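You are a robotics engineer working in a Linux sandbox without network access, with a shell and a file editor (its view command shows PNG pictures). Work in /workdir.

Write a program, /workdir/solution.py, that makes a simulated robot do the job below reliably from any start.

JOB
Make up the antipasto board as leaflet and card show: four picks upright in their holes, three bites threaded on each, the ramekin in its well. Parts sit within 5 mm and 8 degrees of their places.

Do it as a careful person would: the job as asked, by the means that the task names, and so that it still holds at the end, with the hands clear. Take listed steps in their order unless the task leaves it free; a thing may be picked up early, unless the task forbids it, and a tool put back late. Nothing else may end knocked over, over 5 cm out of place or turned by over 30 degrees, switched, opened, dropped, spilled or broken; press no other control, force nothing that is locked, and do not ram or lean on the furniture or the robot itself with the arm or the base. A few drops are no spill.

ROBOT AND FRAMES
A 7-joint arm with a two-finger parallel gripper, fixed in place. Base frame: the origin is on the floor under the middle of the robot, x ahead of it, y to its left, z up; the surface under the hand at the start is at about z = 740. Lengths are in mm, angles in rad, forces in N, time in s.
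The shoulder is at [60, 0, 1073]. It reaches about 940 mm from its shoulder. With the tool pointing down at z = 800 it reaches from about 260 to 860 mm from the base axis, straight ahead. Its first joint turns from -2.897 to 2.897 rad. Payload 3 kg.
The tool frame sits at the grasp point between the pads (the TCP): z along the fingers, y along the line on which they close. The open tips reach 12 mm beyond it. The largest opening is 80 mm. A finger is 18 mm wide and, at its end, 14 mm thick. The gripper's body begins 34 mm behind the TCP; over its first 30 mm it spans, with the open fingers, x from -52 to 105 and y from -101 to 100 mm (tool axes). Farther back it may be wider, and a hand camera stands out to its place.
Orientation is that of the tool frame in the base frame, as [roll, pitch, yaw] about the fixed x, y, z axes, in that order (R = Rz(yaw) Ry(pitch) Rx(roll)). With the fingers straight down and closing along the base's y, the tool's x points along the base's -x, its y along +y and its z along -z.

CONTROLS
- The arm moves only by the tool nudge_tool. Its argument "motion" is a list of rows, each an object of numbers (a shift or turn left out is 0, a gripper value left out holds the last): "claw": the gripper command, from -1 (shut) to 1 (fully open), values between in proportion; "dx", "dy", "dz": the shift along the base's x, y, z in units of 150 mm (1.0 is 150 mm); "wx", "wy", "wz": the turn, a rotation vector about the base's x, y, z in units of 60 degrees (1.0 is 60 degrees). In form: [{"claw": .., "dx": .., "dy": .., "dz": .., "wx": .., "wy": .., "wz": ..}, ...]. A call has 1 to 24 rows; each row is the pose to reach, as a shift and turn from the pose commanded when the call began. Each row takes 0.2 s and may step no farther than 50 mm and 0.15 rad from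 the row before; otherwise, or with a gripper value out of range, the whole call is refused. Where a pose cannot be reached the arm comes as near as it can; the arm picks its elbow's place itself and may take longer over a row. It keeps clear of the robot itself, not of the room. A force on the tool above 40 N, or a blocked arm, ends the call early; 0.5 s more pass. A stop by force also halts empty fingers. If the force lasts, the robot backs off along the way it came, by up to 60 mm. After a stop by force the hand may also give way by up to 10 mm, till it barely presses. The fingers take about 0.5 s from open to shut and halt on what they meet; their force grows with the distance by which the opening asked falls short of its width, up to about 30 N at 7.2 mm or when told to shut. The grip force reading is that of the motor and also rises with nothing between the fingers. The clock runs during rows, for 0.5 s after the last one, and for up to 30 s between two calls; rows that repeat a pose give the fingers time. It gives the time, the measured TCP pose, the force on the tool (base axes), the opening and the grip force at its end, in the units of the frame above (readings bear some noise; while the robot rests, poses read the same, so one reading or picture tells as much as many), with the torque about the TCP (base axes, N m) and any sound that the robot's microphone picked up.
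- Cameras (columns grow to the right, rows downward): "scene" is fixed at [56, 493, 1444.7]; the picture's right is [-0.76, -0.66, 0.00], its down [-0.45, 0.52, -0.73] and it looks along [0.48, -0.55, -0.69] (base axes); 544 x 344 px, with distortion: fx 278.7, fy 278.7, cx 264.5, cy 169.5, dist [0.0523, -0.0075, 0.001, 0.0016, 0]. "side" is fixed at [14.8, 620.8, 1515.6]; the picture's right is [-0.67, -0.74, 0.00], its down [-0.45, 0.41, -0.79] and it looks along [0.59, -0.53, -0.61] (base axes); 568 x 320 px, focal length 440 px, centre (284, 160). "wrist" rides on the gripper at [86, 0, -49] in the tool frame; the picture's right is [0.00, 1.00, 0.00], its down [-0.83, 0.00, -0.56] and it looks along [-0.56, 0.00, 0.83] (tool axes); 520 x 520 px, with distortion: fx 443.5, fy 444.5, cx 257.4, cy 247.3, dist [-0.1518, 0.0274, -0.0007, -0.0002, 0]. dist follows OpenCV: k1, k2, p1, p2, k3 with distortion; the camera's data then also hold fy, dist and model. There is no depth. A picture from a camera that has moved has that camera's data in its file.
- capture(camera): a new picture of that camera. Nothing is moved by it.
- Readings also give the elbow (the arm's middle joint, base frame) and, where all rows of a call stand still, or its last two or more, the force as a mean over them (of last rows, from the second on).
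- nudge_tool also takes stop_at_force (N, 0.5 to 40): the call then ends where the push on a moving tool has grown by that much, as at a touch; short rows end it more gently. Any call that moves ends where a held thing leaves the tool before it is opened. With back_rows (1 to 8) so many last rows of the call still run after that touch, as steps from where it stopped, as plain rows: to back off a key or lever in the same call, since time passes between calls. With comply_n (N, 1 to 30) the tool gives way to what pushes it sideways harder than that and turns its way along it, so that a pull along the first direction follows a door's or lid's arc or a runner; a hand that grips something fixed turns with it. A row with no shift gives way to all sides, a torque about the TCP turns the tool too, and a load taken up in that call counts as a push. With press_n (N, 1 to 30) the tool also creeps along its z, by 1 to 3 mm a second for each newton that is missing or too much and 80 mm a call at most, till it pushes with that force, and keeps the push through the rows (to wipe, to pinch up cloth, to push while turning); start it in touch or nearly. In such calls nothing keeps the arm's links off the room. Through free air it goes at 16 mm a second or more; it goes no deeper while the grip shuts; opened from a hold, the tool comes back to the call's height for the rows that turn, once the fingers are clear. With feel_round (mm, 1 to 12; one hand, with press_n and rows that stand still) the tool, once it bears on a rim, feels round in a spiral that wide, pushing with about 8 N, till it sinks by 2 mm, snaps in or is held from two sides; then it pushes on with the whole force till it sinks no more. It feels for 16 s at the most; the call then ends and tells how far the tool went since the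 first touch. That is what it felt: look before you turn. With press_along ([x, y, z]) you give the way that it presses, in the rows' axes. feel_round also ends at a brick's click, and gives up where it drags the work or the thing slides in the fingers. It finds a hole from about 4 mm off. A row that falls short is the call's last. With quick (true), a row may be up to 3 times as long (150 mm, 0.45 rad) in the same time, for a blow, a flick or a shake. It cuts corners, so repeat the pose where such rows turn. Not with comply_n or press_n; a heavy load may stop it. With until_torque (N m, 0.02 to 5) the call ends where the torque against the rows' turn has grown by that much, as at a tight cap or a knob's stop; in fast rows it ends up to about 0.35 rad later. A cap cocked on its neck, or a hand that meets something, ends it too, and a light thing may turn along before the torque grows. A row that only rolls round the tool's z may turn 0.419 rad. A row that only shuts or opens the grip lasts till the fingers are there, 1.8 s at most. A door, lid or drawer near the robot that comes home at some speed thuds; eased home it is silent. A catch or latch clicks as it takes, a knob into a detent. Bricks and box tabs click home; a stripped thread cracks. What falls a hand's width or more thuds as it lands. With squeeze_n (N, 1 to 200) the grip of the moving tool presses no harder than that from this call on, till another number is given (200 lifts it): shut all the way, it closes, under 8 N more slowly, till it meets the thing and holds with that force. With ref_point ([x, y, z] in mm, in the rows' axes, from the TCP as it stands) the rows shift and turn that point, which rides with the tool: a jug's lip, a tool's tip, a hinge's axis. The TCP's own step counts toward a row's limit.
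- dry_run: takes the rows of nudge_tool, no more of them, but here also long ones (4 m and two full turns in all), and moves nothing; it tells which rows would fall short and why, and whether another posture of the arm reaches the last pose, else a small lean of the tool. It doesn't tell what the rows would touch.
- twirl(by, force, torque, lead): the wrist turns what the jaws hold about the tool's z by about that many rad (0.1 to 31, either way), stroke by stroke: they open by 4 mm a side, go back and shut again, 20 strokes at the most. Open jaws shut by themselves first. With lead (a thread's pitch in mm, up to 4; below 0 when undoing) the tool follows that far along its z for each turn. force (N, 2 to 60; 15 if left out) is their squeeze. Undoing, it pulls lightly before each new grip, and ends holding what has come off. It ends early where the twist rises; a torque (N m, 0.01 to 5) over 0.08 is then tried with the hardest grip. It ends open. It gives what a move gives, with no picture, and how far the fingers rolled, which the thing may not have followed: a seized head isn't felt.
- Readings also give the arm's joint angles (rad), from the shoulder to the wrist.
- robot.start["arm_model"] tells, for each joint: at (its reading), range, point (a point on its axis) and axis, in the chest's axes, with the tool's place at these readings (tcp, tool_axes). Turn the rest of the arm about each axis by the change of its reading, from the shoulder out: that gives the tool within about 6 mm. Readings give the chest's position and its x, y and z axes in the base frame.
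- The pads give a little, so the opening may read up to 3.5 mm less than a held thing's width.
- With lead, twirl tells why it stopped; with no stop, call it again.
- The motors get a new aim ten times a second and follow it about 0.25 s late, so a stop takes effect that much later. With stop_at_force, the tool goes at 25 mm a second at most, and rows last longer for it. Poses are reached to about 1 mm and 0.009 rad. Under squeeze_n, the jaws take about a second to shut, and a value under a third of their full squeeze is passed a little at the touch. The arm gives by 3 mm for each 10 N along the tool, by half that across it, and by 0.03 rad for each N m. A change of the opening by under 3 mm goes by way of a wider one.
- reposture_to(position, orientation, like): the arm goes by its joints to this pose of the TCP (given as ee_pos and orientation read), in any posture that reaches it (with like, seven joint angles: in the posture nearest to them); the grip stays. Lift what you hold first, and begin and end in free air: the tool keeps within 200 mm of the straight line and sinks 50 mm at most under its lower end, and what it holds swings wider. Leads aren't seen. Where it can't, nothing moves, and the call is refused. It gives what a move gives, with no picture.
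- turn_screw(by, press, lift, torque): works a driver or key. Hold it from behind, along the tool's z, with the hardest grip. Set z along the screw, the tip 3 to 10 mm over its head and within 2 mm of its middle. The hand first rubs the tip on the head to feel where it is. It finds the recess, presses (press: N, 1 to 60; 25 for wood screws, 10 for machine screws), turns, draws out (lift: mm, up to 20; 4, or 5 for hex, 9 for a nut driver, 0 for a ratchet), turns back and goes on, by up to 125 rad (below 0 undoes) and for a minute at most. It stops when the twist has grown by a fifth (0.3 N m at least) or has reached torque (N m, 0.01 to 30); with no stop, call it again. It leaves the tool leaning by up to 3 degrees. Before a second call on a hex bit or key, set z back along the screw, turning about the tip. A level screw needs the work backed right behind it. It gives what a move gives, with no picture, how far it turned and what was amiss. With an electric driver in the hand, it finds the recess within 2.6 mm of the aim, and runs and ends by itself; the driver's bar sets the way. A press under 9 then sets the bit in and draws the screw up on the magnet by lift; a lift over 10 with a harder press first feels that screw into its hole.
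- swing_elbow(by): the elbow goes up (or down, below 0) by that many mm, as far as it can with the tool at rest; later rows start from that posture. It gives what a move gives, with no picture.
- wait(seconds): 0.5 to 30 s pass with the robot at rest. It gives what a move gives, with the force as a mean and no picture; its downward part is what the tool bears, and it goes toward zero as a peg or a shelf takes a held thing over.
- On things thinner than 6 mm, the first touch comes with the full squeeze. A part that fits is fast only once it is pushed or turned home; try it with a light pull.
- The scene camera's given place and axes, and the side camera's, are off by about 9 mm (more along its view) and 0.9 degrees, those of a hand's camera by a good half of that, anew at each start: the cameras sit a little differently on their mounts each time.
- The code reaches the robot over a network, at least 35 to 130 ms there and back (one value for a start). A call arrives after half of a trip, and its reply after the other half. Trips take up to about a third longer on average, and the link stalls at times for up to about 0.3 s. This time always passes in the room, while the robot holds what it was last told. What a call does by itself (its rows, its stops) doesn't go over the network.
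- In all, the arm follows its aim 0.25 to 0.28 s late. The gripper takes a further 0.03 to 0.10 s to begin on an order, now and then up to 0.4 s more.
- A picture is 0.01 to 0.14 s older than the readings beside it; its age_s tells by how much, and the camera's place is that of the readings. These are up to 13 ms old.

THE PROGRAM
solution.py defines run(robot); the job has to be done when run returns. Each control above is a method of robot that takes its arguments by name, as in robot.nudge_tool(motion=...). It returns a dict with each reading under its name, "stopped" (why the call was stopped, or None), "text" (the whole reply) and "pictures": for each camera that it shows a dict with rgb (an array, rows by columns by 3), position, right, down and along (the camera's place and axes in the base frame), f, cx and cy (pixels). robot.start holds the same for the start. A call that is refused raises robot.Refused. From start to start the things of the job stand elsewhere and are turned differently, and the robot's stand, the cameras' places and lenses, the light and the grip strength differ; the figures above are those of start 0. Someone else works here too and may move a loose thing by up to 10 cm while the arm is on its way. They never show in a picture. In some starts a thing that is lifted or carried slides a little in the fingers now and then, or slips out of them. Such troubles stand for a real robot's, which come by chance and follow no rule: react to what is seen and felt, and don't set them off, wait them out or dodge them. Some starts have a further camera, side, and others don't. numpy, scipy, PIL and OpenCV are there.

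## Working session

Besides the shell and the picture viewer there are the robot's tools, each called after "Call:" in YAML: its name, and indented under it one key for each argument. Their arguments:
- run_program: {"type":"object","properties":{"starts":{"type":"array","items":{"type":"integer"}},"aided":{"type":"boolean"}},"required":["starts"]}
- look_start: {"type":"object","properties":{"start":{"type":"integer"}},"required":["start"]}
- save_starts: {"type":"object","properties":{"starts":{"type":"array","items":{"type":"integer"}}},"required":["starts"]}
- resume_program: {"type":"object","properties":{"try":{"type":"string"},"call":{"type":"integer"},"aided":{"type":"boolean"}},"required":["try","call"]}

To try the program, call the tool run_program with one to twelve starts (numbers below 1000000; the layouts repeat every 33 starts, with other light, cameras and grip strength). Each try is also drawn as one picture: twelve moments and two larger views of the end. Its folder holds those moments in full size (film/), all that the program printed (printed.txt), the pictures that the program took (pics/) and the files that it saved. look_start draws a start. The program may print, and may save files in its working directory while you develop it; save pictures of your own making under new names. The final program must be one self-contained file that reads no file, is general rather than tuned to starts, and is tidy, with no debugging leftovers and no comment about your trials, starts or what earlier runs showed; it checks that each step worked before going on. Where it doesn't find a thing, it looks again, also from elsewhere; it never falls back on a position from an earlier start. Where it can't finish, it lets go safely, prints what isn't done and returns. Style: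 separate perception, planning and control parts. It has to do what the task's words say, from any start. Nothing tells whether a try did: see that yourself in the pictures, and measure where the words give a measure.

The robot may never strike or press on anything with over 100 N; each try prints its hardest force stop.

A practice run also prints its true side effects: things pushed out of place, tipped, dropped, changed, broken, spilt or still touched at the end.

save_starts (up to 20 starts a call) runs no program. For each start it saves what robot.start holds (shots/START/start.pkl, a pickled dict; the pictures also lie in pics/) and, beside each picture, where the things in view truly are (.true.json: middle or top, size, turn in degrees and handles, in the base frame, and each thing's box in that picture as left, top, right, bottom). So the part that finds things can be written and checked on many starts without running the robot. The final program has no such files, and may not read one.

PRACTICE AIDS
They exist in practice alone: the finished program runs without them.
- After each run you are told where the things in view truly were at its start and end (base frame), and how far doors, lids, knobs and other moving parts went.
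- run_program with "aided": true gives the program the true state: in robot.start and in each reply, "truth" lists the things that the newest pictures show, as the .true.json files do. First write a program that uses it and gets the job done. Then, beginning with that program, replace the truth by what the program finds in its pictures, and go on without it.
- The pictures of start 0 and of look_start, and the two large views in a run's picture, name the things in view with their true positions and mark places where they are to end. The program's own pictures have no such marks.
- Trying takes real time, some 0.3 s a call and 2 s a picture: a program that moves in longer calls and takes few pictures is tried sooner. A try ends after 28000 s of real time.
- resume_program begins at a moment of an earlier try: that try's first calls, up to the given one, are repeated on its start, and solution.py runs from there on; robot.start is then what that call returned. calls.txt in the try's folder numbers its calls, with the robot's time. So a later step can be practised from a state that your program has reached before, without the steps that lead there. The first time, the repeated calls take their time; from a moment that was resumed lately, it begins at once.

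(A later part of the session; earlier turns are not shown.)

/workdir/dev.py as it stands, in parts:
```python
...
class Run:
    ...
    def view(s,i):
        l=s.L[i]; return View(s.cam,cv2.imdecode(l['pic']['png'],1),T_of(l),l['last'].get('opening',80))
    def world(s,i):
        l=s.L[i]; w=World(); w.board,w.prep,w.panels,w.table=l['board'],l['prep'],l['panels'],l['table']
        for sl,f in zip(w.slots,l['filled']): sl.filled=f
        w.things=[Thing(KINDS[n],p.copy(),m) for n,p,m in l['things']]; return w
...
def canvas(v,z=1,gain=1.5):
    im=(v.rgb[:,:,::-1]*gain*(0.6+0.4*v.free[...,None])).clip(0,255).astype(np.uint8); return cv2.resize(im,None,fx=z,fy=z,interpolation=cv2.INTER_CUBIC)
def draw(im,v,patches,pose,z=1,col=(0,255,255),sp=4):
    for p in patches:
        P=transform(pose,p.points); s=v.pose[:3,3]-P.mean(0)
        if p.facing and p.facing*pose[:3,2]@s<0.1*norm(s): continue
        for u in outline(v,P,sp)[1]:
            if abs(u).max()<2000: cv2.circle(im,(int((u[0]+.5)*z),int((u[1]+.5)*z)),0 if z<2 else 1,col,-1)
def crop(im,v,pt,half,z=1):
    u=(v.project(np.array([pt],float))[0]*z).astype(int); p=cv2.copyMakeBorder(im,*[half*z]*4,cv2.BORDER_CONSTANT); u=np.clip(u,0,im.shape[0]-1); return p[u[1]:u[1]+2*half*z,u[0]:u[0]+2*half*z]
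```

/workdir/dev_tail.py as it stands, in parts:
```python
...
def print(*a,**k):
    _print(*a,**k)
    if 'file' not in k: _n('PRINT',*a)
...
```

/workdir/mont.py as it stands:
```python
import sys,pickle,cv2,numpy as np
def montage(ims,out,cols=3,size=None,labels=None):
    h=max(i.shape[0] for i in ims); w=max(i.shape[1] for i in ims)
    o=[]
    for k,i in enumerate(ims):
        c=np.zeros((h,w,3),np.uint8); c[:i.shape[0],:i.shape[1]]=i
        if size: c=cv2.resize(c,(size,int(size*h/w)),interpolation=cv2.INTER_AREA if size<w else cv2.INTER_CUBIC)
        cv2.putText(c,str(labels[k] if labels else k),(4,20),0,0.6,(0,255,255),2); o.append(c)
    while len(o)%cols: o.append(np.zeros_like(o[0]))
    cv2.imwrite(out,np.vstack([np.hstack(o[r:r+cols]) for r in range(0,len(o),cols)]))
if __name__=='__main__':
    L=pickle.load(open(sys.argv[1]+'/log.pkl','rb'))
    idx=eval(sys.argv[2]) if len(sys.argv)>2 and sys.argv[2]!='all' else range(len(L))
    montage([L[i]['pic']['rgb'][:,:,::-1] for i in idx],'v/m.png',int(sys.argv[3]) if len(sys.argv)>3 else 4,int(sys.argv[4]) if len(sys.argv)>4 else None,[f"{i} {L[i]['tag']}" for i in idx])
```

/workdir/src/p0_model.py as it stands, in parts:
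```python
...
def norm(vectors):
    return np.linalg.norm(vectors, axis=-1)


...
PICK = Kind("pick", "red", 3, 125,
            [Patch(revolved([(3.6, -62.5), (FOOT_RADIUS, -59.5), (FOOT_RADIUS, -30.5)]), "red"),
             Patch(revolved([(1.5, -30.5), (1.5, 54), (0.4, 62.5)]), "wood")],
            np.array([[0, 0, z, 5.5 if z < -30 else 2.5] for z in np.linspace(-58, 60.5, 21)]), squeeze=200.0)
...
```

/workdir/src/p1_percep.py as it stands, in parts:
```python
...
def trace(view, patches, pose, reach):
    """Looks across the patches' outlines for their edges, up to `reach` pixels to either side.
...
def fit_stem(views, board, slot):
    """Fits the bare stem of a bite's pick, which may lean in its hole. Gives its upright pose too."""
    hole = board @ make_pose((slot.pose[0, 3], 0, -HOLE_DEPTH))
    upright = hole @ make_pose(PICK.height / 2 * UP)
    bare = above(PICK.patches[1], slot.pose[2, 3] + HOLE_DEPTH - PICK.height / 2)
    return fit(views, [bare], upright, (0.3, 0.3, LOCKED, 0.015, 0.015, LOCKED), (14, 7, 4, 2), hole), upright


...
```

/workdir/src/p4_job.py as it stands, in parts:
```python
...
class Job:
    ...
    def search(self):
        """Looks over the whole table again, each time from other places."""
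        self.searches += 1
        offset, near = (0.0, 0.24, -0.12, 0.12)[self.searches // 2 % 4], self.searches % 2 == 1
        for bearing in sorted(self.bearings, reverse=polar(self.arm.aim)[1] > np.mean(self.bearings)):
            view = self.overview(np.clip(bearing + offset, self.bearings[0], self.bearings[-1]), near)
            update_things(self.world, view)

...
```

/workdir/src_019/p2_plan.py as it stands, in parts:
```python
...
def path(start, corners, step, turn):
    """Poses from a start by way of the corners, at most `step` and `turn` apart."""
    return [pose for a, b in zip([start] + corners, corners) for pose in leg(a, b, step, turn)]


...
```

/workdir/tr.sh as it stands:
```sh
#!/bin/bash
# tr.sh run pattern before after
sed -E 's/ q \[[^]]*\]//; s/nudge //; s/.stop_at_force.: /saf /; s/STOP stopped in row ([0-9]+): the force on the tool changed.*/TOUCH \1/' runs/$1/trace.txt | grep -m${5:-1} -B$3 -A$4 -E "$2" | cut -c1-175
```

```bash
cd /workdir; ./tr.sh 020_start77 "TEST tilt olive" 0 130 | grep -v "go<look_at\|pic [0-9]* look_at\|reach_round<pick\|colour_share olive 0.00"
```

```text
PRINT TEST tilt olive 22
    fit reach_round d [ 1.8 -0.3  0. ] [ 421.  -201.2  753.3] tilt 22 share 0.40/100
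363 t711 2 {'squeeze_n': 15.0} pick_up [421.0, -201.9, 757.0] op 19.9 F [-0.5, -0.6, 0.2]  
364 pic 109 pick_up TRUE held [0.8 0.5 4.5] tilt 0
    measure_held olive was [-0.1  0.   3.8] now [-2.4  0.   2.7] turn [-0.   0.1 -0. ] share 0.16/49
365 t713 7  pick_up [421.1, -202.2, 800.6] op 19.9 F [1.0, -0.5, 0.3]  
366 t719 24  go<hover<put_in<_put2 [458.3, 114.1, 912.3] op 19.9 F [0.0, -0.8, 0.6]  
367 t720 6  go<hover<put_in<_put2 [450.3, 142.4, 921.4] op 19.9 F [0.0, 0.2, 0.4]  
368 pic 110 hover<put_in<_put2 TRUE held [ 0.4 -0.   4.8] tilt 22
    measure_held olive was [-0.1  0.   3.8] now [-1.2  0.   5.3] turn [0. 0. 0.] share 0.03/70
    fit board_is_still_there d [-0.1  0.2  0. ] [573.9 126.8 772. ] tilt 0 share 0.41/288
    fit fit_stem d [-0.1 -0.7 -0. ] [449.5 138.2 816.5] tilt 1 share 0.72/17
    measure_tip [-0.2 -1.4 -0. ]
369 t722 3  thread<put_in<_put2 [449.5, 139.9, 899.0] op 19.9 F [-0.4, -0.3, 0.2]  
370 t725 14 {saf 2.5} thread<put_in<_put2 [449.1, 140.7, 885.8] op 19.9 F [-0.3, 0.0, -0.3]  
371 t728 12 {saf 4.0} thread<put_in<_put2 [449.8, 139.4, 856.0] op 19.9 F [-0.3, -1.0, -0.6]  
372 t730 2  put_in<_put2 [450.0, 139.8, 856.2] op 32.8 F [-0.3, -0.5, 0.3]  
373 t732 7  rise_clear<put_in<_put2 [448.8, 139.4, 923.7] op 32.8 F [-0.4, -0.3, -0.3]  
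374 pic 111 check_place<put_in<_put2 
    fit fit_stem d [ 3.   0.1 -0.1] [452.6 139.  816.4] tilt 3 share 0.69/99
PRINT olive on pick 1: it did not end in its place
    measure olive [631.3 245.5 752.5] tilt 0 share 0.86/136
386 t761 swing 0 {'by': 150} pick_up [632.0, 246.8, 868.9] op 32.8 F [0.4, 0.2, -0.6]  
    fit reach_round d [-0.   0.2  0. ] [631.3 245.7 752.5] tilt 0 share 0.82/104
391 t769 2 {'squeeze_n': 15.0} pick_up [632.0, 245.6, 755.0] op 19.7 F [-1.6, 0.0, 0.0]  
392 pic 118 pick_up TRUE held [265.3 -75.7  50.4] tilt 90
    measure_held olive was [0.2 0.  2.4] now [-0.2  0.   2.3] turn [-0. -0. -0.] share 0.46/24
393 t771 7  pick_up [631.6, 246.1, 801.0] op 19.6 F [0.4, 0.1, -1.2]  
394 t775 19  go<hover<put_in<_put2 [449.5, 139.4, 919.6] op 19.6 F [1.3, 0.5, -0.1]  
395 pic 119 hover<put_in<_put2 TRUE held [ 22.8 -79.  175.9] tilt 90
    measure_held olive was [-0.2  0.   2.3] now [-0.2  0.   2.4] turn [-0.  0. -0.] share 0.56/24
    fit board_is_still_there d [ 0.8 -0.   0. ] [574.7 126.6 772. ] tilt 0 share 0.60/409
    fit fit_stem d [ 0.4 -1.1 -0. ] [450.  137.8 816.5] tilt 1 share 0.31/36
    measure_tip [ 0.8 -2.1 -0. ]
396 t777 3  thread<put_in<_put2 [449.6, 136.1, 898.4] op 19.6 F [1.1, -0.6, 0.2]  
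397 t780 14 {saf 2.5} thread<put_in<_put2 [451.5, 136.5, 886.4] op 19.6 F [-0.7, -0.3, -0.6]  
398 t782 7  thread<put_in<_put2 [450.7, 136.4, 920.0] op 19.7 F [0.3, -0.6, -0.8]  
399 t784 4  go<thread<put_in<_put2 [434.9, 172.9, 920.4] op 19.6 F [0.1, -0.2, 0.1]  
400 pic 120 thread<put_in<_put2 TRUE held [  23.4 -115.5  176.8] tilt 90
401 t785 3  go<thread<put_in<_put2 [450.5, 138.1, 920.2] op 19.6 F [-0.3, 0.5, 0.3]  
402 pic 121 thread<put_in<_put2 TRUE held [ 22.5 -77.4 176.6] tilt 90
    measure_held olive was [-0.2  0.   2.4] now [-0.1  0.   2.1] turn [-0.   1.6 -0. ] share 0.63/24
    fit fit_stem d [ 3.3  2.5 -0.1] [452.9 141.4 816.4] tilt 4 share 0.26/80
    measure_tip [ 0.  0. -0.]
403 t787 3  thread<put_in<_put2 [449.5, 139.9, 897.9] op 19.6 F [-0.2, -0.7, -0.1]  
404 t790 14 {saf 2.5} thread<put_in<_put2 [449.9, 138.0, 884.9] op 19.6 F [-0.2, 0.7, 0.1]  
405 t793 12 {saf 4.0} thread<put_in<_put2 [449.6, 137.8, 854.7] op 19.6 F [0.0, 0.1, -0.1]  
406 t794 2  put_in<_put2 [449.6, 137.7, 854.8] op 33.0 F [-0.3, 0.5, -0.3]  
407 t796 7  rise_clear<put_in<_put2 [450.4, 138.8, 925.5] op 33.0 F [-0.5, 0.0, -0.1]  
408 pic 122 check_place<put_in<_put2 
    fit fit_stem d [ 3.8  2.8 -0.2] [453.3 141.7 816.3] tilt 4 share 0.52/112
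PRINT olive on pick 1: it did not end in its place
    measure olive [ 759.6 -232.1  753.3] tilt 0 share 0.84/136
420 t829 swing 0 {'by': 150} pick_up [738.9, -237.2, 866.4] op 33.0 F [-0.2, -0.3, -0.6]  
    fit reach_round d [-0.1  0.1  0. ] [ 759.5 -231.9  753.3] tilt 0 share 0.86/105
425 t837 2 {'squeeze_n': 15.0} pick_up [758.0, -230.7, 756.6] op 20.1 F [0.4, 0.1, 0.3]  
426 pic 129 pick_up TRUE held [-1.7  0.4  3.3] tilt 0
    measure_held olive was [-1.5  0.   2.7] now [-1.6 -0.   2.7] turn [-0. -0. -0.] share 0.61/25
427 t839 7  pick_up [758.4, -231.5, 801.4] op 20.1 F [0.2, -0.6, 0.5]  
428 t845 24  go<hover<put_in<_put2 [582.3, 56.6, 919.8] op 20.1 F [0.1, 0.9, 0.4]  
429 t848 14  go<hover<put_in<_put2 [447.1, 138.4, 922.1] op 20.1 F [0.1, -0.2, -0.8]  
430 pic 130 hover<put_in<_put2 TRUE held [-1.6  0.2  2.9] tilt 0
    measure_held olive was [-1.6 -0.   2.7] now [-1.6 -0.   2.6] turn [0. 0. 0.] share 0.42/25
    fit board_is_still_there d [ 0.8 -0.   0. ] [574.8 126.6 772. ] tilt 0 share 0.62/398
    fit fit_stem d [-0.6  0.5 -0. ] [449.  139.4 816.5] tilt 1 share 0.37/35
    measure_tip [-1.1  1.  -0. ]
431 t850 3  thread<put_in<_put2 [445.7, 139.1, 901.1] op 20.1 F [0.1, -0.5, -0.5]  
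432 t853 15 {saf 2.5} thread<put_in<_put2 [446.7, 139.9, 885.9] op 20.1 F [-0.2, -0.4, -0.1]  
433 t856 12 {saf 4.0} thread<put_in<_put2 [446.5, 139.9, 856.6] op 20.1 F [0.1, 0.1, 0.1]  
434 t858 2  put_in<_put2 [446.4, 140.1, 856.5] op 32.9 F [0.0, -1.4, 0.0]  
435 t860 7  rise_clear<put_in<_put2 [446.8, 140.9, 924.6] op 32.9 F [0.0, -0.2, -0.7]  
436 pic 131 check_place<put_in<_put2 
```

```bash
cd /workdir; cat > t_lean.py <<'E'
from dev import *
import os,collections
for run,c in (('020_start77',(449.6,139)),('020_start81',(364,70))):
    R=Run(run); prev=None
    for i,l in enumerate(R.L):
        near=[(t['name'][-6:],t['centre'],t['tilt']) for t in l['truth'] or [] if norm(np.array(t['centre'][:2])-c)<12 and 'pick' in t['name']]
        if near and near!=prev: print(run,i,l['tag'][:30],near); prev=near
C=collections.Counter()
for r in sorted(glob.glob('runs/01[579]*')):
    run=os.path.basename(r); R=Run(run); mx={}
    for i,l in enumerate(R.L):
        for t in l['truth'] or []:
            if 'pick' in t['name'] and 814<t['centre'][2]<818:
                k=tuple(np.round(np.array(t['centre'][:2])/25)); mx[k]=max(mx.get(k,0),t['tilt'])
    C.update(mx.values())
    if max(mx.values())>1: print(run,mx.values())
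print(C)
E
python3 t_lean.py
```

```text
020_start77 13 hover<put_in<_put2 [('l pick', [450.0, 138.0, 968.0], 0)]
020_start77 14 check_place<put_in<_put2 [('l pick', [449.0, 139.0, 816.0], 0)]
020_start77 81 thread<put_in<_put2 [('l pick', [449.0, 138.0, 816.0], 0)]
020_start77 111 check_place<put_in<_put2 [('l pick', [452.0, 139.0, 816.0], 3)]
020_start77 120 thread<put_in<_put2 [('l pick', [453.0, 141.0, 816.0], 5)]
020_start77 131 check_place<put_in<_put2 [('l pick', [453.0, 141.0, 816.0], 4)]
020_start77 140 check_place<put_in<_put2 [('l pick', [451.0, 138.0, 816.0], 2)]
020_start77 150 check_place<put_in<_put2 [('l pick', [449.0, 138.0, 816.0], 0)]
020_start81 14 hover<put_in<_put2 [('l pick', [365.0, 71.0, 966.0], 0)]
020_start81 15 check_place<put_in<_put2 [('l pick', [364.0, 70.0, 816.0], 0)]
020_start81 101 check_place<put_in<_put2 [('l pick', [368.0, 72.0, 816.0], 5)]
020_start81 126 check_place<put_in<_put2 [('l pick', [364.0, 70.0, 816.0], 0)]
Counter({0: 145})
```

```bash
cd /workdir; cat > t_v.py <<'E'
from dev import *
R=Run('020_start77'); ims=[];lab=[]
for i in (110,111,112,113,114,119,120,121,122,123,124,130):
    v=R.view(i); w=R.world(i); sl=w.steps[3][0]
    f,up=fit_stem([v],w.board,sl)
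    im=canvas(v,2); draw(im,v,PICK.patches[1:],up,2,(255,0,255),8); draw(im,v,PICK.patches[1:],f.pose,2,(0,255,255),8)
    ims.append(crop(im,v,(449.6,139,860),110,2)); lab.append(f'{i} {f.share:.2f}/{f.tried}')
montage(ims,'v/m.png',4,400,lab)
E
python3 t_v.py
```

```text
(no output)
```

View /workdir/v/m.png

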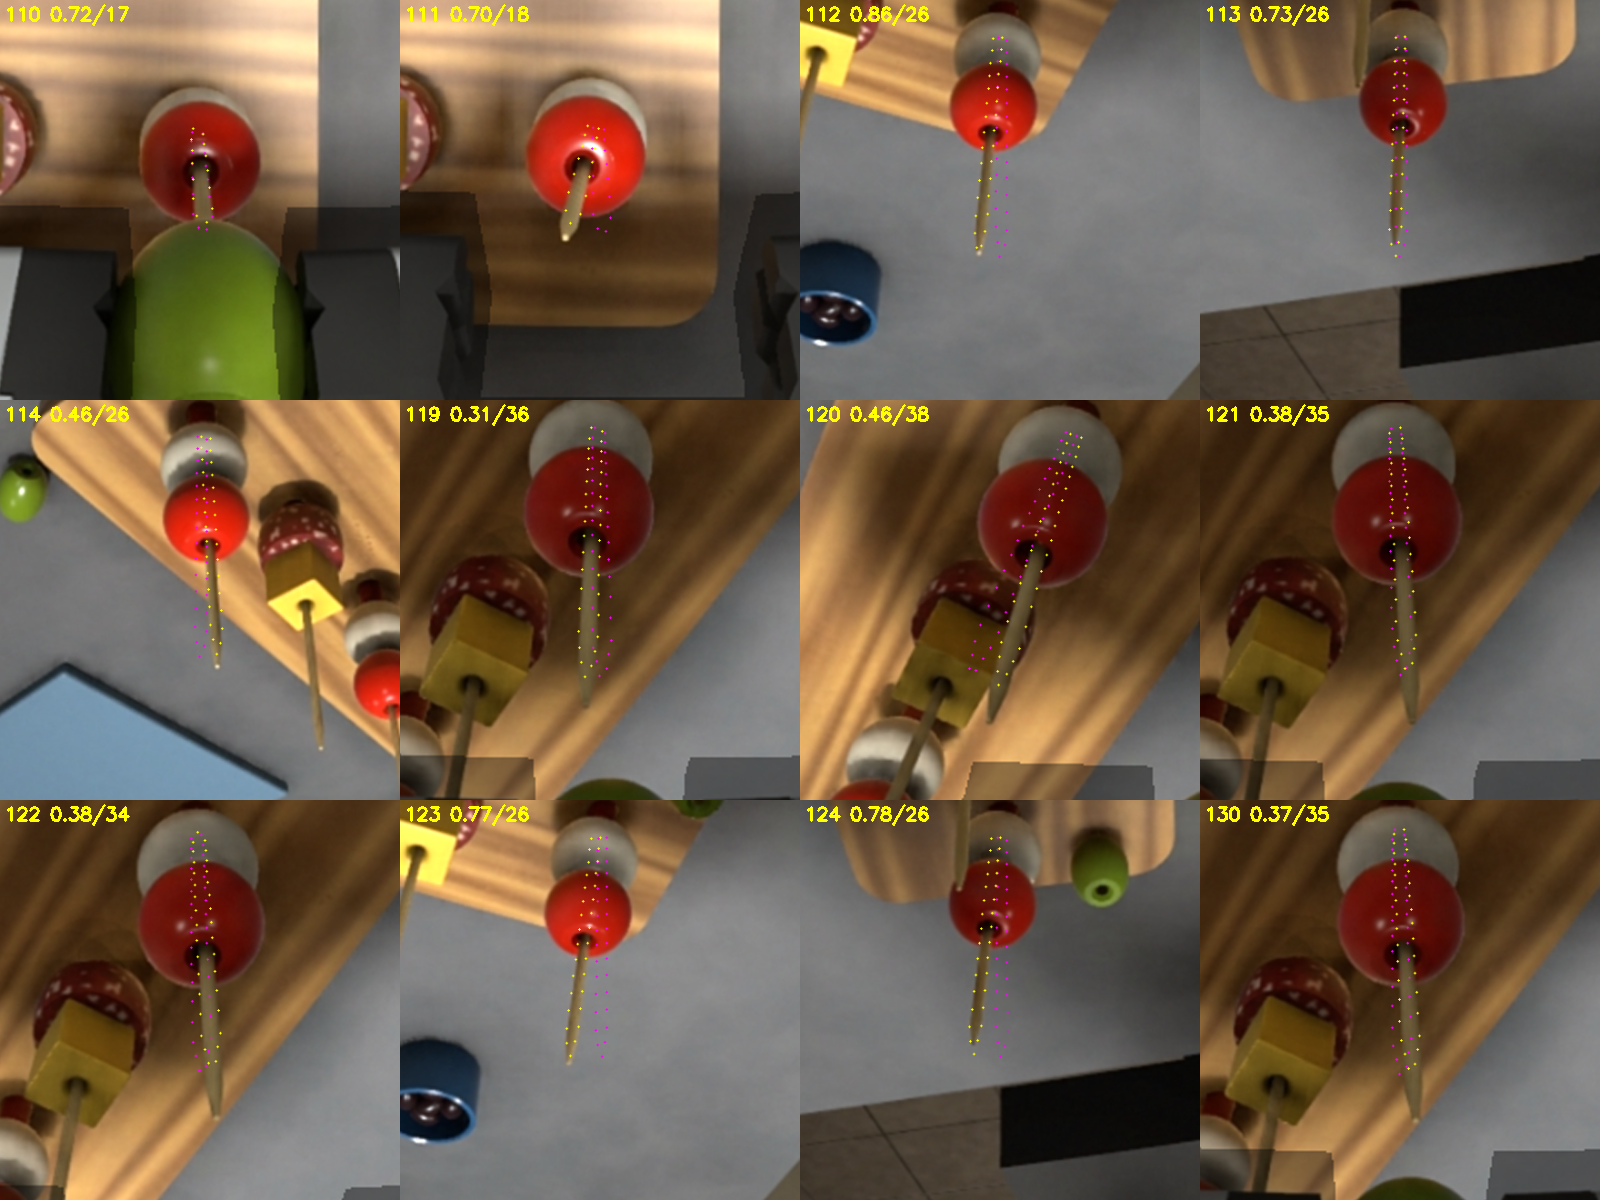

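```bash
cd /workdir; cat > mine2.py <<'E'
import re,glob,numpy as np
T=[];B=[];retry=[]
for f in sorted(sum([glob.glob(f'runs/{p}_*/trace.txt') for p in ('015','017','019')],[])):
    if '019_start65' in f: continue
    L=open(f).read().split('\n')
    for i,l in enumerate(L):
        m=re.match(r'\s+measure_tip \[(.*)\]',l)
        if m:
            t=np.array([float(x) for x in m.group(1).split()]); T.append(np.hypot(*t[:2]))
            ok=any('saf' in x or "'stop_at_force': 4.0" in x for x in L[i+3:i+4])
            if not ok: retry.append((f.split('/')[1],i,t[:2].tolist(),L[i+2][-60:]))
        m=re.search(r'fit board_is_still_there d \[(.*?)\]',l)
        if m: B.append(np.hypot(*[float(x) for x in m.group(1).split()][:2]))
T=np.array(T); print(len(T),np.percentile(T,[25,50,75,90,97,100]).round(1),np.percentile(B,[25,50,75,90,97,100]).round(1))
print(len(retry))
for r in retry: print(r)
E
python3 mine2.py; ./tr.sh 020_start77 "PRINT olive on pick 2: found no free" 22 12; grep -n "pic 15[0-9]" runs/020_start77/trace.txt | tail -2;  grep "q \[" runs/020_start77/trace.txt | tail -22 | cut -c1-200
```

```text
415 [0.  0.6 1.  1.3 1.6 2.3] [0.3 0.5 0.7 0.9 1.2 3.3]
0
498 pic 152 look_at<examine<pick_up 
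    measure olive [357.  154.7 750.7] tilt 83 share 0.77/98
499 t1005 24  go<look_at<locate<_locate2<pick_up [410.9, 57.6, 896.0] op 33.1 F [0.5, 0.8, 1.0]  
500 t1006 2  go<look_at<locate<_locate2<pick_up [411.0, 57.6, 878.9] op 33.1 F [-1.2, 0.6, 0.2]  
501 pic 153 look_at<locate<_locate2<pick_up 
502 t1012 24  go<look_at<locate<_locate2<pick_up [382.8, 143.1, 1010.2] op 33.1 F [0.3, 0.1, 0.1]  
503 t1018 24  go<look_at<locate<_locate2<pick_up [310.3, 238.7, 992.1] op 33.1 F [0.2, 0.8, 1.0]  
504 t1019 2  go<look_at<locate<_locate2<pick_up [310.9, 238.8, 973.7] op 33.1 F [0.3, 0.7, -0.1]  
505 pic 154 look_at<locate<_locate2<pick_up 
    measure olive [356.9 154.7 750.2] tilt 89 share 0.77/175
506 t1022 swing 0 {'by': 150} pick_up [310.8, 238.6, 973.5] op 33.1 F [0.7, 0.2, -0.2]  
507 t1028 24  go<reach_round<pick_up [332.6, 205.2, 901.9] op 33.1 F [-0.4, 0.0, -0.7]  
508 t1033 24  go<reach_round<pick_up [352.8, 157.4, 811.0] op 33.1 F [0.2, -0.4, -0.6]  
509 t1035 6  go<reach_round<pick_up [353.3, 154.8, 807.3] op 33.1 F [0.4, 0.0, -0.2]  
510 pic 155 reach_round<pick_up 
    fit reach_round d [-0.2 -0.2  0. ] [356.8 154.5 750.2] tilt 89 share 0.86/66
511 t1036 2  reach_round<pick_up [351.7, 155.0, 792.5] op 33.1 F [-0.4, 0.0, 0.3]  
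512 t1038 9 {saf 4.0} reach_round<pick_up [353.2, 156.0, 757.0] op 33.1 F [0.5, 0.2, -0.2]  
513 t1040 2 {'squeeze_n': 15.0} pick_up [353.2, 155.9, 757.0] op 19.7 F [-0.1, -0.3, 0.6]  
514 pic 156 pick_up TRUE held [ 0.1 -0.3  7.1] tilt 90
    measure_held olive was [-0.4  0.   7.8] now [-1.6  0.   6.9] turn [0. 0. 0.] share 0.48/72
515 t1042 7  pick_up [352.5, 155.6, 801.7] op 19.7 F [0.2, -0.4, 0.1]  
PRINT olive on pick 2: found no free route
516 t1044 2  free_hand [352.5, 155.7, 801.7] op 19.7 F [0.0, 0.4, -0.5]  
517 t1049 16  rise_clear<mind_posture<free_hand [353.3, 154.9, 1000.4] op 19.7 F [0.2, 0.1, -0.2]  
518 t1052 24  go<mind_posture<free_hand [366.0, 161.5, 1006.8] op 19.7 F [-0.1, 0.2, -0.4]  
519 t1052 20  go<mind_posture<free_hand [369.4, 161.9, 1006.5] op 19.7 F [0.3, 0.1, -0.2]  
PRINT next part: the robot refused a call (it found no way there; nothing moved)
520 t1054 2  free_hand [369.2, 162.0, 1006.5] op 19.7 F [-0.1, -0.3, 0.7]  
521 t1055 24  go<mind_posture<free_hand [371.2, 163.2, 1005.2] op 19.7 F [0.2, 0.6, -0.2]  
522 t1056 17  go<mind_posture<free_hand [373.8, 163.8, 1005.2] op 19.7 F [-0.5, -0.8, -0.2]  
PRINT next part: the robot refused a call (it found no way there; nothing moved)
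523 t1057 2  free_hand [373.8, 163.7, 1005.1] op 19.7 F [0.1, -0.7, -0.6]  
524 t1058 24  go<mind_posture<free_hand [376.5, 164.7, 1004.1] op 19.7 F [0.3, 0.1, 0.5]  
525 t1059 16  go<mind_posture<free_hand [379.0, 164.9, 1004.0] op 19.7 F [0.4, -0.6, -0.8]  
727:510 pic 155 reach_round<pick_up 
732:514 pic 156 pick_up TRUE held [ 0.1 -0.3  7.1] tilt 90
541 t1077 nudge 2  free_hand [401.0, 165.8, 999.1] op 19.7 F [-0.3, 0.1, 0.4] q [-0.8, -0.6, 1.3, 2.4, -2.9, -0.6, 1.0]  
542 t1078 nudge 24  go<mind_posture<free_hand [402.4, 165.3, 997.8] op 19.7 F [0.7, 0.0, 0.0] q [-0.8, -0.6, 1.3, 2.4, -2.8, -0.6, 1.0]  
543 t1079 nudge 13  go<mind_posture<free_hand [405.3, 165.5, 998.0] op 19.7 F [0.0, -0.3, -0.4] q [-0.9, -0.6, 1.3, 2.4, -2.8, -0.6, 1.0]  
544 t1080 nudge 2  free_hand [405.2, 165.6, 998.0] op 19.7 F [-0.1, 0.5, 0.3] q [-0.9, -0.6, 1.3, 2.4, -2.8, -0.6, 1.0]  
545 t1081 nudge 24  go<mind_posture<free_hand [406.7, 165.7, 997.9] op 19.7 F [-0.7, -0.1, -0.2] q [-0.9, -0.6, 1.3, 2.4, -2.9, -0.6, 1.1]  
546 t1082 nudge 12  go<mind_posture<free_hand [409.5, 166.4, 997.8] op 19.7 F [-0.1, 0.0, -0.7] q [-0.9, -0.6, 1.3, 2.4, -2.8, -0.6, 1.1]  
547 t1083 nudge 2  free_hand [409.4, 166.3, 997.8] op 19.7 F [0.2, 0.4, -0.1] q [-0.9, -0.6, 1.3, 2.4, -2.8, -0.6, 1.1]  
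548 t1084 nudge 24  go<mind_posture<free_hand [411.3, 165.2, 997.3] op 19.7 F [-0.3, 0.4, 0.5] q [-0.9, -0.6, 1.3, 2.4, -2.8, -0.6, 1.1]  
549 t1085 nudge 12  go<mind_posture<free_hand [414.0, 165.5, 997.1] op 19.7 F [0.6, -0.1, -0.1] q [-0.9, -0.6, 1.4, 2.4, -2.9, -0.6, 1.2]  
550 t1086 nudge 2  free_hand [414.0, 165.6, 997.2] op 19.7 F [1.0, 0.9, -0.1] q [-0.9, -0.6, 1.4, 2.4, -2.9, -0.6, 1.2]  
551 t1088 nudge 24  go<mind_posture<free_hand [415.5, 165.4, 996.8] op 19.7 F [-0.6, 0.3, 0.4] q [-0.9, -0.6, 1.4, 2.3, -2.9, -0.6, 1.2]  
552 t1088 nudge 11  go<mind_posture<free_hand [417.2, 165.8, 996.8] op 19.7 F [0.2, 0.6, -0.2] q [-0.9, -0.6, 1.4, 2.3, -2.8, -0.6, 1.2]  
553 t1090 nudge 2  free_hand<finish [417.1, 165.6, 996.9] op 19.7 F [-0.4, -0.4, 0.4] q [-0.9, -0.6, 1.4, 2.3, -2.8, -0.6, 1.2]  
554 t1091 nudge 2  rise_clear<mind_posture<free_hand<finish [416.9, 165.3, 998.8] op 19.7 F [0.8, 0.2, 0.1] q [-0.9, -0.6, 1.4, 2.3, -2.8, -0.6, 1.2]  
555 t1092 nudge 24  go<mind_posture<free_hand<finish [418.0, 164.7, 998.5] op 19.7 F [-0.6, -0.6, 0.0] q [-0.9, -0.6, 1.4, 2.3, -2.8, -0.6, 1.2]  
556 t1093 nudge 11  go<mind_posture<free_hand<finish [419.7, 165.3, 998.6] op 19.7 F [-1.4, -0.1, 0.2] q [-0.9, -0.6, 1.4, 2.3, -2.9, -0.6, 1.2]  
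557 t1094 nudge 2  free_hand<finish [420.1, 164.9, 998.4] op 19.7 F [-0.7, -0.5, -0.1] q [-0.9, -0.6, 1.4, 2.3, -2.9, -0.6, 1.2]  
558 t1096 nudge 24  go<mind_posture<free_hand<finish [421.8, 165.1, 997.5] op 19.7 F [-0.1, 1.3, -0.2] q [-1.0, -0.6, 1.4, 2.3, -2.8, -0.6, 1.2]  
559 t1096 nudge 11  go<mind_posture<free_hand<finish [423.0, 164.9, 997.5] op 19.7 F [0.1, -0.3, 0.4] q [-1.0, -0.6, 1.4, 2.3, -2.8, -0.6, 1.2]  
560 t1097 nudge 2  free_hand<finish [423.1, 164.9, 997.4] op 19.7 F [0.4, -0.5, -1.2] q [-1.0, -0.6, 1.4, 2.3, -2.8, -0.6, 1.2]  
561 t1099 nudge 24  go<mind_posture<free_hand<finish [424.6, 164.9, 997.5] op 19.7 F [0.0, 0.4, 0.4] q [-1.0, -0.6, 1.4, 2.3, -2.8, -0.6, 1.2]  
562 t1100 nudge 10  go<mind_posture<free_hand<finish [425.8, 165.0, 997.1] op 19.7 F [0.0, -0.3, -0.4] q [-1.0, -0.6, 1.4, 2.3, -2.9, -0.6, 1.3]  
```

```bash
cd /workdir; sed -n '1,/^    def view(/p' src/p2_plan.py | sed -n '1,260p'; sed -n '/    def route(/,$p' src/p2_plan.py
```

```text
# ======================================================================================
# Planning: reach, clearance, and the choice of views, grasps and routes
# ======================================================================================

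SHOULDER = np.array([60.0, 0.0])
FINGERS_DOWN = np.diag([1.0, -1.0, -1.0, 1.0])
MIDDLE_TWIST = -0.785           # middle of the last joint's range
HEADINGS = np.arange(24) * np.pi / 12
UNUSABLE = 1e3                  # a cost from which on a choice is ruled out


def hand_pose(position, heading, tilt):
    """Tool pose with the camera's side toward `heading`; a positive tilt raises the camera."""
    return yawed(heading, position) @ make_pose(turn=(0, -tilt, 0)) @ FINGERS_DOWN


def polar(poses):
    """Tool poses as radius, bearing, height, wrist twist and lean (3): a space in which lines are good paths."""
    offset = poses[..., :2, 3] - SHOULDER
    bearing = np.arctan2(offset[..., 1], offset[..., 0])
    heading = np.arctan2(poses[..., 0, 1], -poses[..., 1, 1])
    twist = MIDDLE_TWIST + wrap(np.pi - heading + bearing - MIDDLE_TWIST)
    level = Rotation.from_rotvec(heading[..., None] * UP).inv()
    lean = (level * Rotation.from_matrix(poses[..., :3, :3] @ FINGERS_DOWN[:3, :3])).as_rotvec()
    return np.concatenate([np.stack([norm(offset), bearing, poses[..., 2, 3], twist], axis=-1), lean], axis=-1)


def from_polar(coordinates):
    radius, bearing, z, twist, *lean = coordinates
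    position = (*(SHOULDER + radius * np.array([np.cos(bearing), np.sin(bearing)])), z)
    return yawed(np.pi + bearing - twist, position) @ make_pose(turn=lean) @ FINGERS_DOWN


def leg(start, goal, step, turn):
    """Poses from one tool pose to another that speed up and slow down gently."""
    first, last = polar(start), polar(goal)
    change = last - first
    length = norm(change[:3] * (1, max(first[0], last[0]), 1))
    angle = max(abs(change[1] - change[3]) + norm(change[4:]), abs(change[3]))
    count = int(1.5 * max(length / step, angle / turn)) + 1
    times = np.arange(1, count + 1) / count
    return [from_polar(first + change * t * t * (3 - 2 * t)) for t in times]


def path(start, corners, step, turn):
    """Poses from a start by way of the corners, at most `step` and `turn` apart."""
    return [pose for a, b in zip([start] + corners, corners) for pose in leg(a, b, step, turn)]


class Kinematics:
    """The arm's chain, solved with the elbow up."""

    def __init__(self, start):
        model, chest = start["arm_model"], np.array(start["chest position"], float)
        self.at = np.array(model["at"], float)
        self.points = np.array(model["point"], float) + chest
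        self.axes = np.array(model["axis"], float) / norm(np.array(model["axis"], float))[:, None]
        self.tool = make_pose(model["tcp"] + chest, Rotation.from_matrix(np.transpose(model["tool_axes"])).as_rotvec())
        self.limits = np.array(model["range"], float)
        self.limits[3, 0], self.limits[5, 0] = 0.47, 0.05   # the stretched elbow and the wrist folded over

    def forward(self, joints):
        """Tool poses, and the points and directions of the joints' axes, for rows of joint angles."""
        chain = np.tile(np.eye(4), (len(joints), 1, 1))
        points, axes = [], []
        for point, axis, angles in zip(self.points, self.axes, (joints - self.at).T):
            points.append(chain[:, :3, :3] @ point + chain[:, :3, 3])
            axes.append(chain[:, :3, :3] @ axis)
            link = np.tile(np.eye(4), (len(joints), 1, 1))
            link[:, :3, :3] = Rotation.from_rotvec(angles[:, None] * axis).as_matrix()
            link[:, :3, 3] = point - link[:, :3, :3] @ point
            chain = chain @ link
        return chain @ self.tool, np.stack(points, axis=1), np.stack(axes, axis=1)

    def joints_for(self, poses):
        """Joint angles for each pose, the points on their axes, and whether they reach it."""
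        coordinates = polar(poses)
        joints = np.tile([0, 0.3, 0, 1.8, 0, 1.0, 0], (len(poses), 1))
        joints[:, 0], joints[:, 6] = coordinates[:, 1], coordinates[:, 3]
        moving = [0, 1, 3, 4, 5, 6]
        for _ in range(16):
            tools, points, axes = self.forward(joints)
            errors = np.hstack([(poses - tools)[:, :3, 3] / 400, turn_between(tools, poses)])
            slopes = np.concatenate([np.cross(axes, tools[:, None, :3, 3] - points) / 400, axes], axis=2)[:, moving]
            damped = slopes @ np.swapaxes(slopes, 1, 2) + 1e-3 * np.eye(6)
            step = np.linalg.solve(damped, slopes @ errors[..., None])[..., 0]
            joints[:, moving] += step / np.maximum(1, norm(step) / 0.6)[:, None]
            joints = np.clip(joints, *(self.limits + [-0.05, 0.05]).T)
        return joints, points, norm(errors) < 0.01

    def solve(self, poses):
        """For each pose: the joints' distance from their limits (below 0 if out of reach), and the links' spheres."""
        joints, points, reached = self.joints_for(poses)
        margin = np.minimum(joints - self.limits[:, 0], self.limits[:, 1] - joints).min(axis=1)
        wrist, forearm = points[:, 5], points[:, 3] - points[:, 5]
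        flange_end = poses[:, :3, 3] - 207 * poses[:, :3, 2]
        links = [flange_end, flange_end - 50 * poses[:, :3, 2], wrist, wrist + 0.25 * forearm, wrist + 0.5 * forearm]
        return np.where(reached, margin, -1.0), np.stack(links, axis=1)


LINK_RADII = np.array([55.0, 55.0, 70.0, 65.0, 65.0])       # of the spheres that Kinematics.solve gives


def skin(boxes, spacing=17.0):
    """Points on the faces of boxes."""
    points = []
    for low, high in boxes:
        marks = [np.linspace(a, b, int(np.ceil((b - a) / spacing)) + 1) for a, b in zip(low, high)]
        grid = np.array(list(product(*marks)))
        points.append(grid[np.any(np.isclose(grid, low) | np.isclose(grid, high), axis=1)])
    return np.concatenate(points)


def box_distance(points, box):
    """Signed distance from points to a box given by its lowest and highest corner."""
    beyond = np.maximum(box[0] - points, points - box[1])
    return np.sqrt(np.square(np.maximum(beyond, 0)).sum(axis=-1)) + np.minimum(beyond.max(axis=-1), 0)


def tent_distance(points, size):
    """Signed distance, never too large, from points to a solid tent with a few mm to spare."""
    ridge_x, ridge_z = size[1] * np.sin(PANEL_LEAN), size[1] * np.cos(PANEL_LEAN)
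    x, y, z = np.abs(points[..., 0] - ridge_x), np.abs(points[..., 1]), points[..., 2] - ridge_z
    from_faces, from_ends = np.maximum(x * np.cos(PANEL_LEAN) + z * np.sin(PANEL_LEAN), z), y - size[0] / 2
    outside = np.hypot(np.maximum(from_faces, 0), np.maximum(from_ends, 0))
    return outside + np.minimum(np.maximum(from_faces, from_ends), 0) - 3


def top_box(size):
    """Box of a given size that hangs under the origin."""
    return np.array([(-size[0] / 2, -size[1] / 2, -size[2]), (size[0] / 2, size[1] / 2, 0)])


def balls_of(kind, pose):
    return np.column_stack([transform(pose, kind.balls[:, :3]), kind.balls[:, 3]])


BODY_SKIN = skin(HAND_BODY)


class Obstacles:
    """Everything on the table but one thing: the furniture as solids, the things as spheres."""

    def __init__(self, world, but=None):
        others = [t for t in world.things if t is not but and not (but and norm(t.position - but.position) < 10)]
        self.balls = np.concatenate([np.zeros((0, 4))] + [balls_of(t.kind, t.pose) for t in others + world.placed()])
        sockets = world.sockets + [t.position for t in world.things if stands_in_socket(t.kind, t.pose)]
        blocks = [(make_pose((*place[:2], TABLE_Z + SOCKET_SIZE[2])), SOCKET_SIZE) for place in sockets]
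        blocks += [(world.board, BOARD_SIZE), (world.prep, PREP_SIZE + (6, 6, 0))]
        self.solids = [(inverse(pose), partial(box_distance, box=top_box(size)))
                       for pose, size in blocks if pose is not None]
        self.solids += [(inverse(pose), partial(tent_distance, size=size)) for pose, size in world.panels]

    def from_solids(self, points, radii=0.0):
        """Least distance from each row of points, or of spheres round them, to the table and the furniture."""
        least = (points[..., 2] - radii).min(axis=1) - TABLE_Z
        middle = points.mean(axis=1)
        extent = (norm(points - middle[:, None]) + radii).max(axis=1)
        for to_local, distance in self.solids:
            near = distance(transform(to_local, middle)) < extent + 40
            if near.any():
                least[near] = np.minimum(least[near], (distance(transform(to_local, points[near])) - radii).min(axis=1))
        return least

    def from_all(self, points, radii=0.0):
        """The same for the furniture and the things."""
        from_balls = (norm(points[:, :, None] - self.balls[:, :3]) - self.balls[:, 3]).min(axis=2, initial=np.inf)
        return np.minimum(self.from_solids(points, radii), (from_balls - radii).min(axis=1))

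    def around(self, spots):
        """Free distance round spots on the table."""
        points = np.column_stack([spots[:, :2], np.full(len(spots), TABLE_Z + 5)])
        from_balls = (norm(points[:, None] - self.balls[:, :3]) - self.balls[:, 3]).min(axis=1, initial=np.inf)
        from_solids = [distance(transform(to_local, points)) for to_local, distance in self.solids]
        return np.min(from_solids + [from_balls], axis=0)

    def boxes_from_balls(self, poses, boxes):
        """Least distance from boxes that ride on the tool to the spheres."""
        balls = self.balls[norm(self.balls[:, None, :3] - poses[:, :3, 3]).min(axis=1) < 220]
        local = transform(inverse(poses), balls[:, :3])
        return np.min([(box_distance(local, box) - balls[:, 3]).min(axis=1, initial=np.inf) for box in boxes], axis=0)

    def clearances(self, poses, opening, links):
        """For tool poses: room from fingers to furniture, fingers to things, and the rest of the arm to either."""
        fingers = finger_boxes(opening)
        body = np.min([self.from_solids(transform(poses, BODY_SKIN)), self.boxes_from_balls(poses, HAND_BODY),
                       self.from_all(links, LINK_RADII)], axis=0)
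        return self.from_solids(transform(poses, skin(fingers, 10))), self.boxes_from_balls(poses, fingers), body


def shortage(room, least, ample):
    """Cost of having less room than is ample: 1 at the least, prohibitive below it."""
    return np.square(np.maximum(ample - room, 0) / (ample - least)) + UNUSABLE * (room < least)


def jaw_opening(kind):
    """Opening with which the fingers pass a thing."""
    return kind.width + 13.0


def grip_height(kind):
    """Where on its axis a thing is taken: a pick near its tip, the ramekin by its rim."""
    return {PICK: kind.height / 2 - 26, RAMEKIN: kind.height / 2 - 3}.get(kind, 0.0)


@dataclass(eq=False)
class Grasp:
    tool: np.ndarray
    thing: np.ndarray       # the thing's pose, with its z as it is to point in the end

    @property
    def held(self):
        """The thing's pose in the tool frame once the fingers have centred it."""
        held = inverse(self.tool) @ self.thing
        held[1, 3] = 0.0
        return held


PICK_TIP = PICK.height - HOLE_DEPTH     # height of a seated pick's tip over the board


def release_pose(slot, board, depth):
    """Where a thing is let go: in its seat, or, for a bite, threaded `depth` under the pick's tip."""
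    pose = slot.pose.copy()
    if slot.kind in BITES:
        pose[2, 3] = max(pose[2, 3], PICK_TIP - depth)
    return board @ pose


def search_ring(radius):
    """Level offsets round an aim, each across from the one before."""
    return [radius * np.array([np.cos(angle), np.sin(angle), 0]) for angle in np.array([0, 3, 1, 4, 2, 5]) * np.pi / 3]


class Planner:
    """Chooses tool poses and routes that the arm reaches with room to spare."""

    def __init__(self, kinematics, camera, world):
        self.kinematics, self.camera, self.world = kinematics, camera, world

    def cost(self, poses, opening, obstacles, rises=(0.0,), room=1.0):
        """Cost of the tool standing at each pose and at the given heights over it. `room` scales the clearances."""
        margin, links = self.kinematics.solve(poses)
        if max(rises) > 0:
            margin = np.minimum(margin, self.kinematics.solve(shifted(poses, max(rises) * UP))[0])
        cost = 3 * shortage(margin, 0.15, 0.5)
        worst = np.zeros(len(poses))
        for rise in rises:
            usable = cost + worst < UNUSABLE
            if usable.any():
                raised = shifted(poses[usable], rise * UP)
                floor, beside, body = np.divide(obstacles.clearances(raised, opening, links[usable] + rise * UP), room)
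                tight = shortage(floor, 0.8, 2) + 4 * shortage(beside, 1, 8) + 4 * shortage(body, 3, 12)
                worst[usable] = np.maximum(worst[usable], tight)
        return cost + worst

    def view(self, target, distance, twist, opening, unlike=(), tilt=0.0, lowest=0.0):
    def route(self, start, goal, opening, load=None):
        """Corners of a free route between two tool poses. `load` is the held thing's kind and pose in the tool."""
        obstacles = Obstacles(self.world)
        best = (-np.inf, None)
        for corners in self.route_options(start, goal, keep_lean=load is not None):
            poses = np.array([start] + path(start, corners, 30.0, 0.25))
            margin, links = self.kinematics.solve(poses)
            room = np.min(obstacles.clearances(poses, opening, links), axis=0)
            if load:
                balls = balls_of(*load)
                room = np.minimum(room, obstacles.from_all(transform(poses, balls[:, :3]), balls[:, 3]))
            from_ends = [room[i] + 0.25 * norm(poses[:, :3, 3] - poses[i, :3, 3]) for i in (0, -1)]
            spare = np.min(room - np.minimum(25.0, np.minimum(*from_ends)))
            if margin.min() >= min(0.1, margin[0]) and spare > best[0]:
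                best = (spare, corners)
            if best[0] > -3:
                break
        return best[1] if best[0] > -18 else None

    @staticmethod
    def route_options(start, goal, keep_lean):
        """Routes from the most direct to the highest, the higher ones also drawn in toward the robot."""
        yield [goal]
        top = max(start[2, 3], goal[2, 3])
        for z, reach in product(sorted({top, top + 45, max(top, 1010), max(top, 1090)}), (np.inf, 620, 480)):
            corners = []
            for end in (start, goal):
                place = polar(end)
                if place[0] > reach and not keep_lean:
                    place[4:] = 0
                place[0], place[2] = min(place[0], reach), z
                corners.append(from_polar(place))
            yield corners + [goal]
```

```bash
cd /workdir; grep -n "^4[89][0-9] \|^5[0-2][0-9] " runs/020_start77/trace.txt | grep -v " pic " | sed -E 's/ op [0-9.]+ F \[[^]]*\]//; s/<_locate2//' | cut -d: -f2- | cut -c1-190 | sed -n '6,36p'; tail -30 runs/020_start77/calls.txt | cut -c1-250 | head -8; python3 -c "
import pickle;S=pickle.load(open('runs/020_start77/start.pkl','rb'));print(S['arm_model']['range'])"
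```

```text
486 t974 nudge 4  go<hover<put_in<_put2 [451.7, 138.2, 921.5] q [-0.2, 0.1, 0.5, 2.4, 0.3, 1.2, -2.7]  
488 t975 nudge 3  thread<put_in<_put2 [452.6, 138.8, 900.1] q [-0.2, 0.1, 0.5, 2.4, 0.3, 1.1, -2.7]  
489 t978 nudge 14 {'stop_at_force': 2.5} thread<put_in<_put2 [452.6, 139.0, 886.2] q [-0.2, 0.2, 0.5, 2.4, 0.2, 1.1, -2.7]  
490 t982 nudge 12 {'stop_at_force': 4.0} thread<put_in<_put2 [451.9, 138.6, 856.5] q [-0.3, 0.3, 0.5, 2.4, 0.2, 1.0, -2.7]  
491 t983 nudge 2  put_in<_put2 [451.9, 138.6, 856.5] q [-0.3, 0.3, 0.5, 2.4, 0.2, 1.0, -2.7]  
492 t985 nudge 7  rise_clear<put_in<_put2 [452.1, 138.5, 923.7] q [-0.3, 0.1, 0.5, 2.4, 0.3, 1.2, -2.7]  
494 t990 nudge 22  go<look_at<examine<pick_up [350.7, 174.6, 865.5] q [-0.6, -0.3, 1.3, 2.8, -0.0, 0.6, -1.1]  
496 t996 nudge 24  go<look_at<examine<pick_up [427.4, 193.8, 896.7] q [-0.1, -0.0, 0.5, 2.6, 0.0, 0.8, -3.1]  
497 t998 nudge 5  go<look_at<examine<pick_up [431.9, 194.2, 898.2] q [-0.1, 0.0, 0.5, 2.5, -0.0, 0.8, -3.2]  
499 t1005 nudge 24  go<look_at<locate<pick_up [410.9, 57.6, 896.0] q [-0.3, -0.1, 0.4, 2.7, 0.6, 0.8, -2.5]  
500 t1006 nudge 2  go<look_at<locate<pick_up [411.0, 57.6, 878.9] q [-0.3, -0.1, 0.4, 2.7, 0.6, 0.8, -2.5]  
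502 t1012 nudge 24  go<look_at<locate<pick_up [382.8, 143.1, 1010.2] q [-0.3, -0.9, 0.8, 2.8, 0.9, 0.9, -1.0]  
503 t1018 nudge 24  go<look_at<locate<pick_up [310.3, 238.7, 992.1] q [-0.2, -0.9, 1.0, 2.8, 0.8, 1.1, 1.2]  
504 t1019 nudge 2  go<look_at<locate<pick_up [310.9, 238.8, 973.7] q [-0.2, -0.8, 1.0, 2.8, 0.8, 1.1, 1.2]  
506 t1022 swing 0 {'by': 150} pick_up [310.8, 238.6, 973.5] q [0.4, -0.5, 0.4, 2.8, 0.3, 0.8, 1.6]  
507 t1028 nudge 24  go<reach_round<pick_up [332.6, 205.2, 901.9] q [0.6, -0.2, 0.1, 2.7, -0.0, 0.8, -0.1]  
508 t1033 nudge 24  go<reach_round<pick_up [352.8, 157.4, 811.0] q [0.4, 0.1, 0.0, 2.8, -2.1, 0.4, -0.4]  
509 t1035 nudge 6  go<reach_round<pick_up [353.3, 154.8, 807.3] q [0.4, 0.1, 0.0, 2.8, -2.3, 0.4, -0.4]  
511 t1036 nudge 2  reach_round<pick_up [351.7, 155.0, 792.5] q [0.4, 0.2, 0.1, 2.8, -2.3, 0.4, -0.3]  
512 t1038 nudge 9 {'stop_at_force': 4.0} reach_round<pick_up [353.2, 156.0, 757.0] q [0.5, 0.3, 0.0, 2.7, -2.4, 0.5, -0.2]  
513 t1040 nudge 2 {'squeeze_n': 15.0} pick_up [353.2, 155.9, 757.0] q [0.5, 0.3, 0.0, 2.7, -2.4, 0.5, -0.2]  
515 t1042 nudge 7  pick_up [352.5, 155.6, 801.7] q [0.5, 0.1, 0.0, 2.8, -2.3, 0.4, -0.3]  
516 t1044 nudge 2  free_hand [352.5, 155.7, 801.7] q [0.5, 0.1, 0.0, 2.8, -2.3, 0.4, -0.3]  
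517 t1049 nudge 16  rise_clear<mind_posture<free_hand [353.3, 154.9, 1000.4] q [-0.6, -0.7, 0.9, 2.7, -2.4, -0.5, -0.2]  
518 t1052 nudge 24  go<mind_posture<free_hand [366.0, 161.5, 1006.8] q [-0.6, -0.6, 1.1, 2.5, -2.9, -0.6, 0.5]  
519 t1052 nudge 20  go<mind_posture<free_hand [369.4, 161.9, 1006.5] q [-0.6, -0.6, 1.1, 2.5, -2.8, -0.6, 0.6]  
520 t1054 nudge 2  free_hand [369.2, 162.0, 1006.5] q [-0.6, -0.6, 1.1, 2.5, -2.8, -0.6, 0.6]  
521 t1055 nudge 24  go<mind_posture<free_hand [371.2, 163.2, 1005.2] q [-0.6, -0.6, 1.1, 2.5, -2.9, -0.6, 0.6]  
522 t1056 nudge 17  go<mind_posture<free_hand [373.8, 163.8, 1005.2] q [-0.6, -0.6, 1.1, 2.5, -2.8, -0.6, 0.6]  
523 t1057 nudge 2  free_hand [373.8, 163.7, 1005.1] q [-0.6, -0.6, 1.1, 2.5, -2.8, -0.6, 0.6]  
524 t1058 nudge 24  go<mind_posture<free_hand [376.5, 164.7, 1004.1] q [-0.7, -0.6, 1.1, 2.5, -2.8, -0.6, 0.7]  
533 1068.3 s nudge_tool
534 1069.1 s nudge_tool
535 1070.2 s nudge_tool
536 1071.5 s nudge_tool
537 1072.3 s nudge_tool
538 1073.5 s nudge_tool
539 1074.7 s nudge_tool
540 1075.6 s nudge_tool
[[-2.86234, 2.86234], [-1.72788, 1.72788], [-2.86234, 2.86234], [0.10472, 3.03687], [-2.86234, 2.86234], [-0.57596, 3.12414], [-3.64774, 2.07694]]
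```

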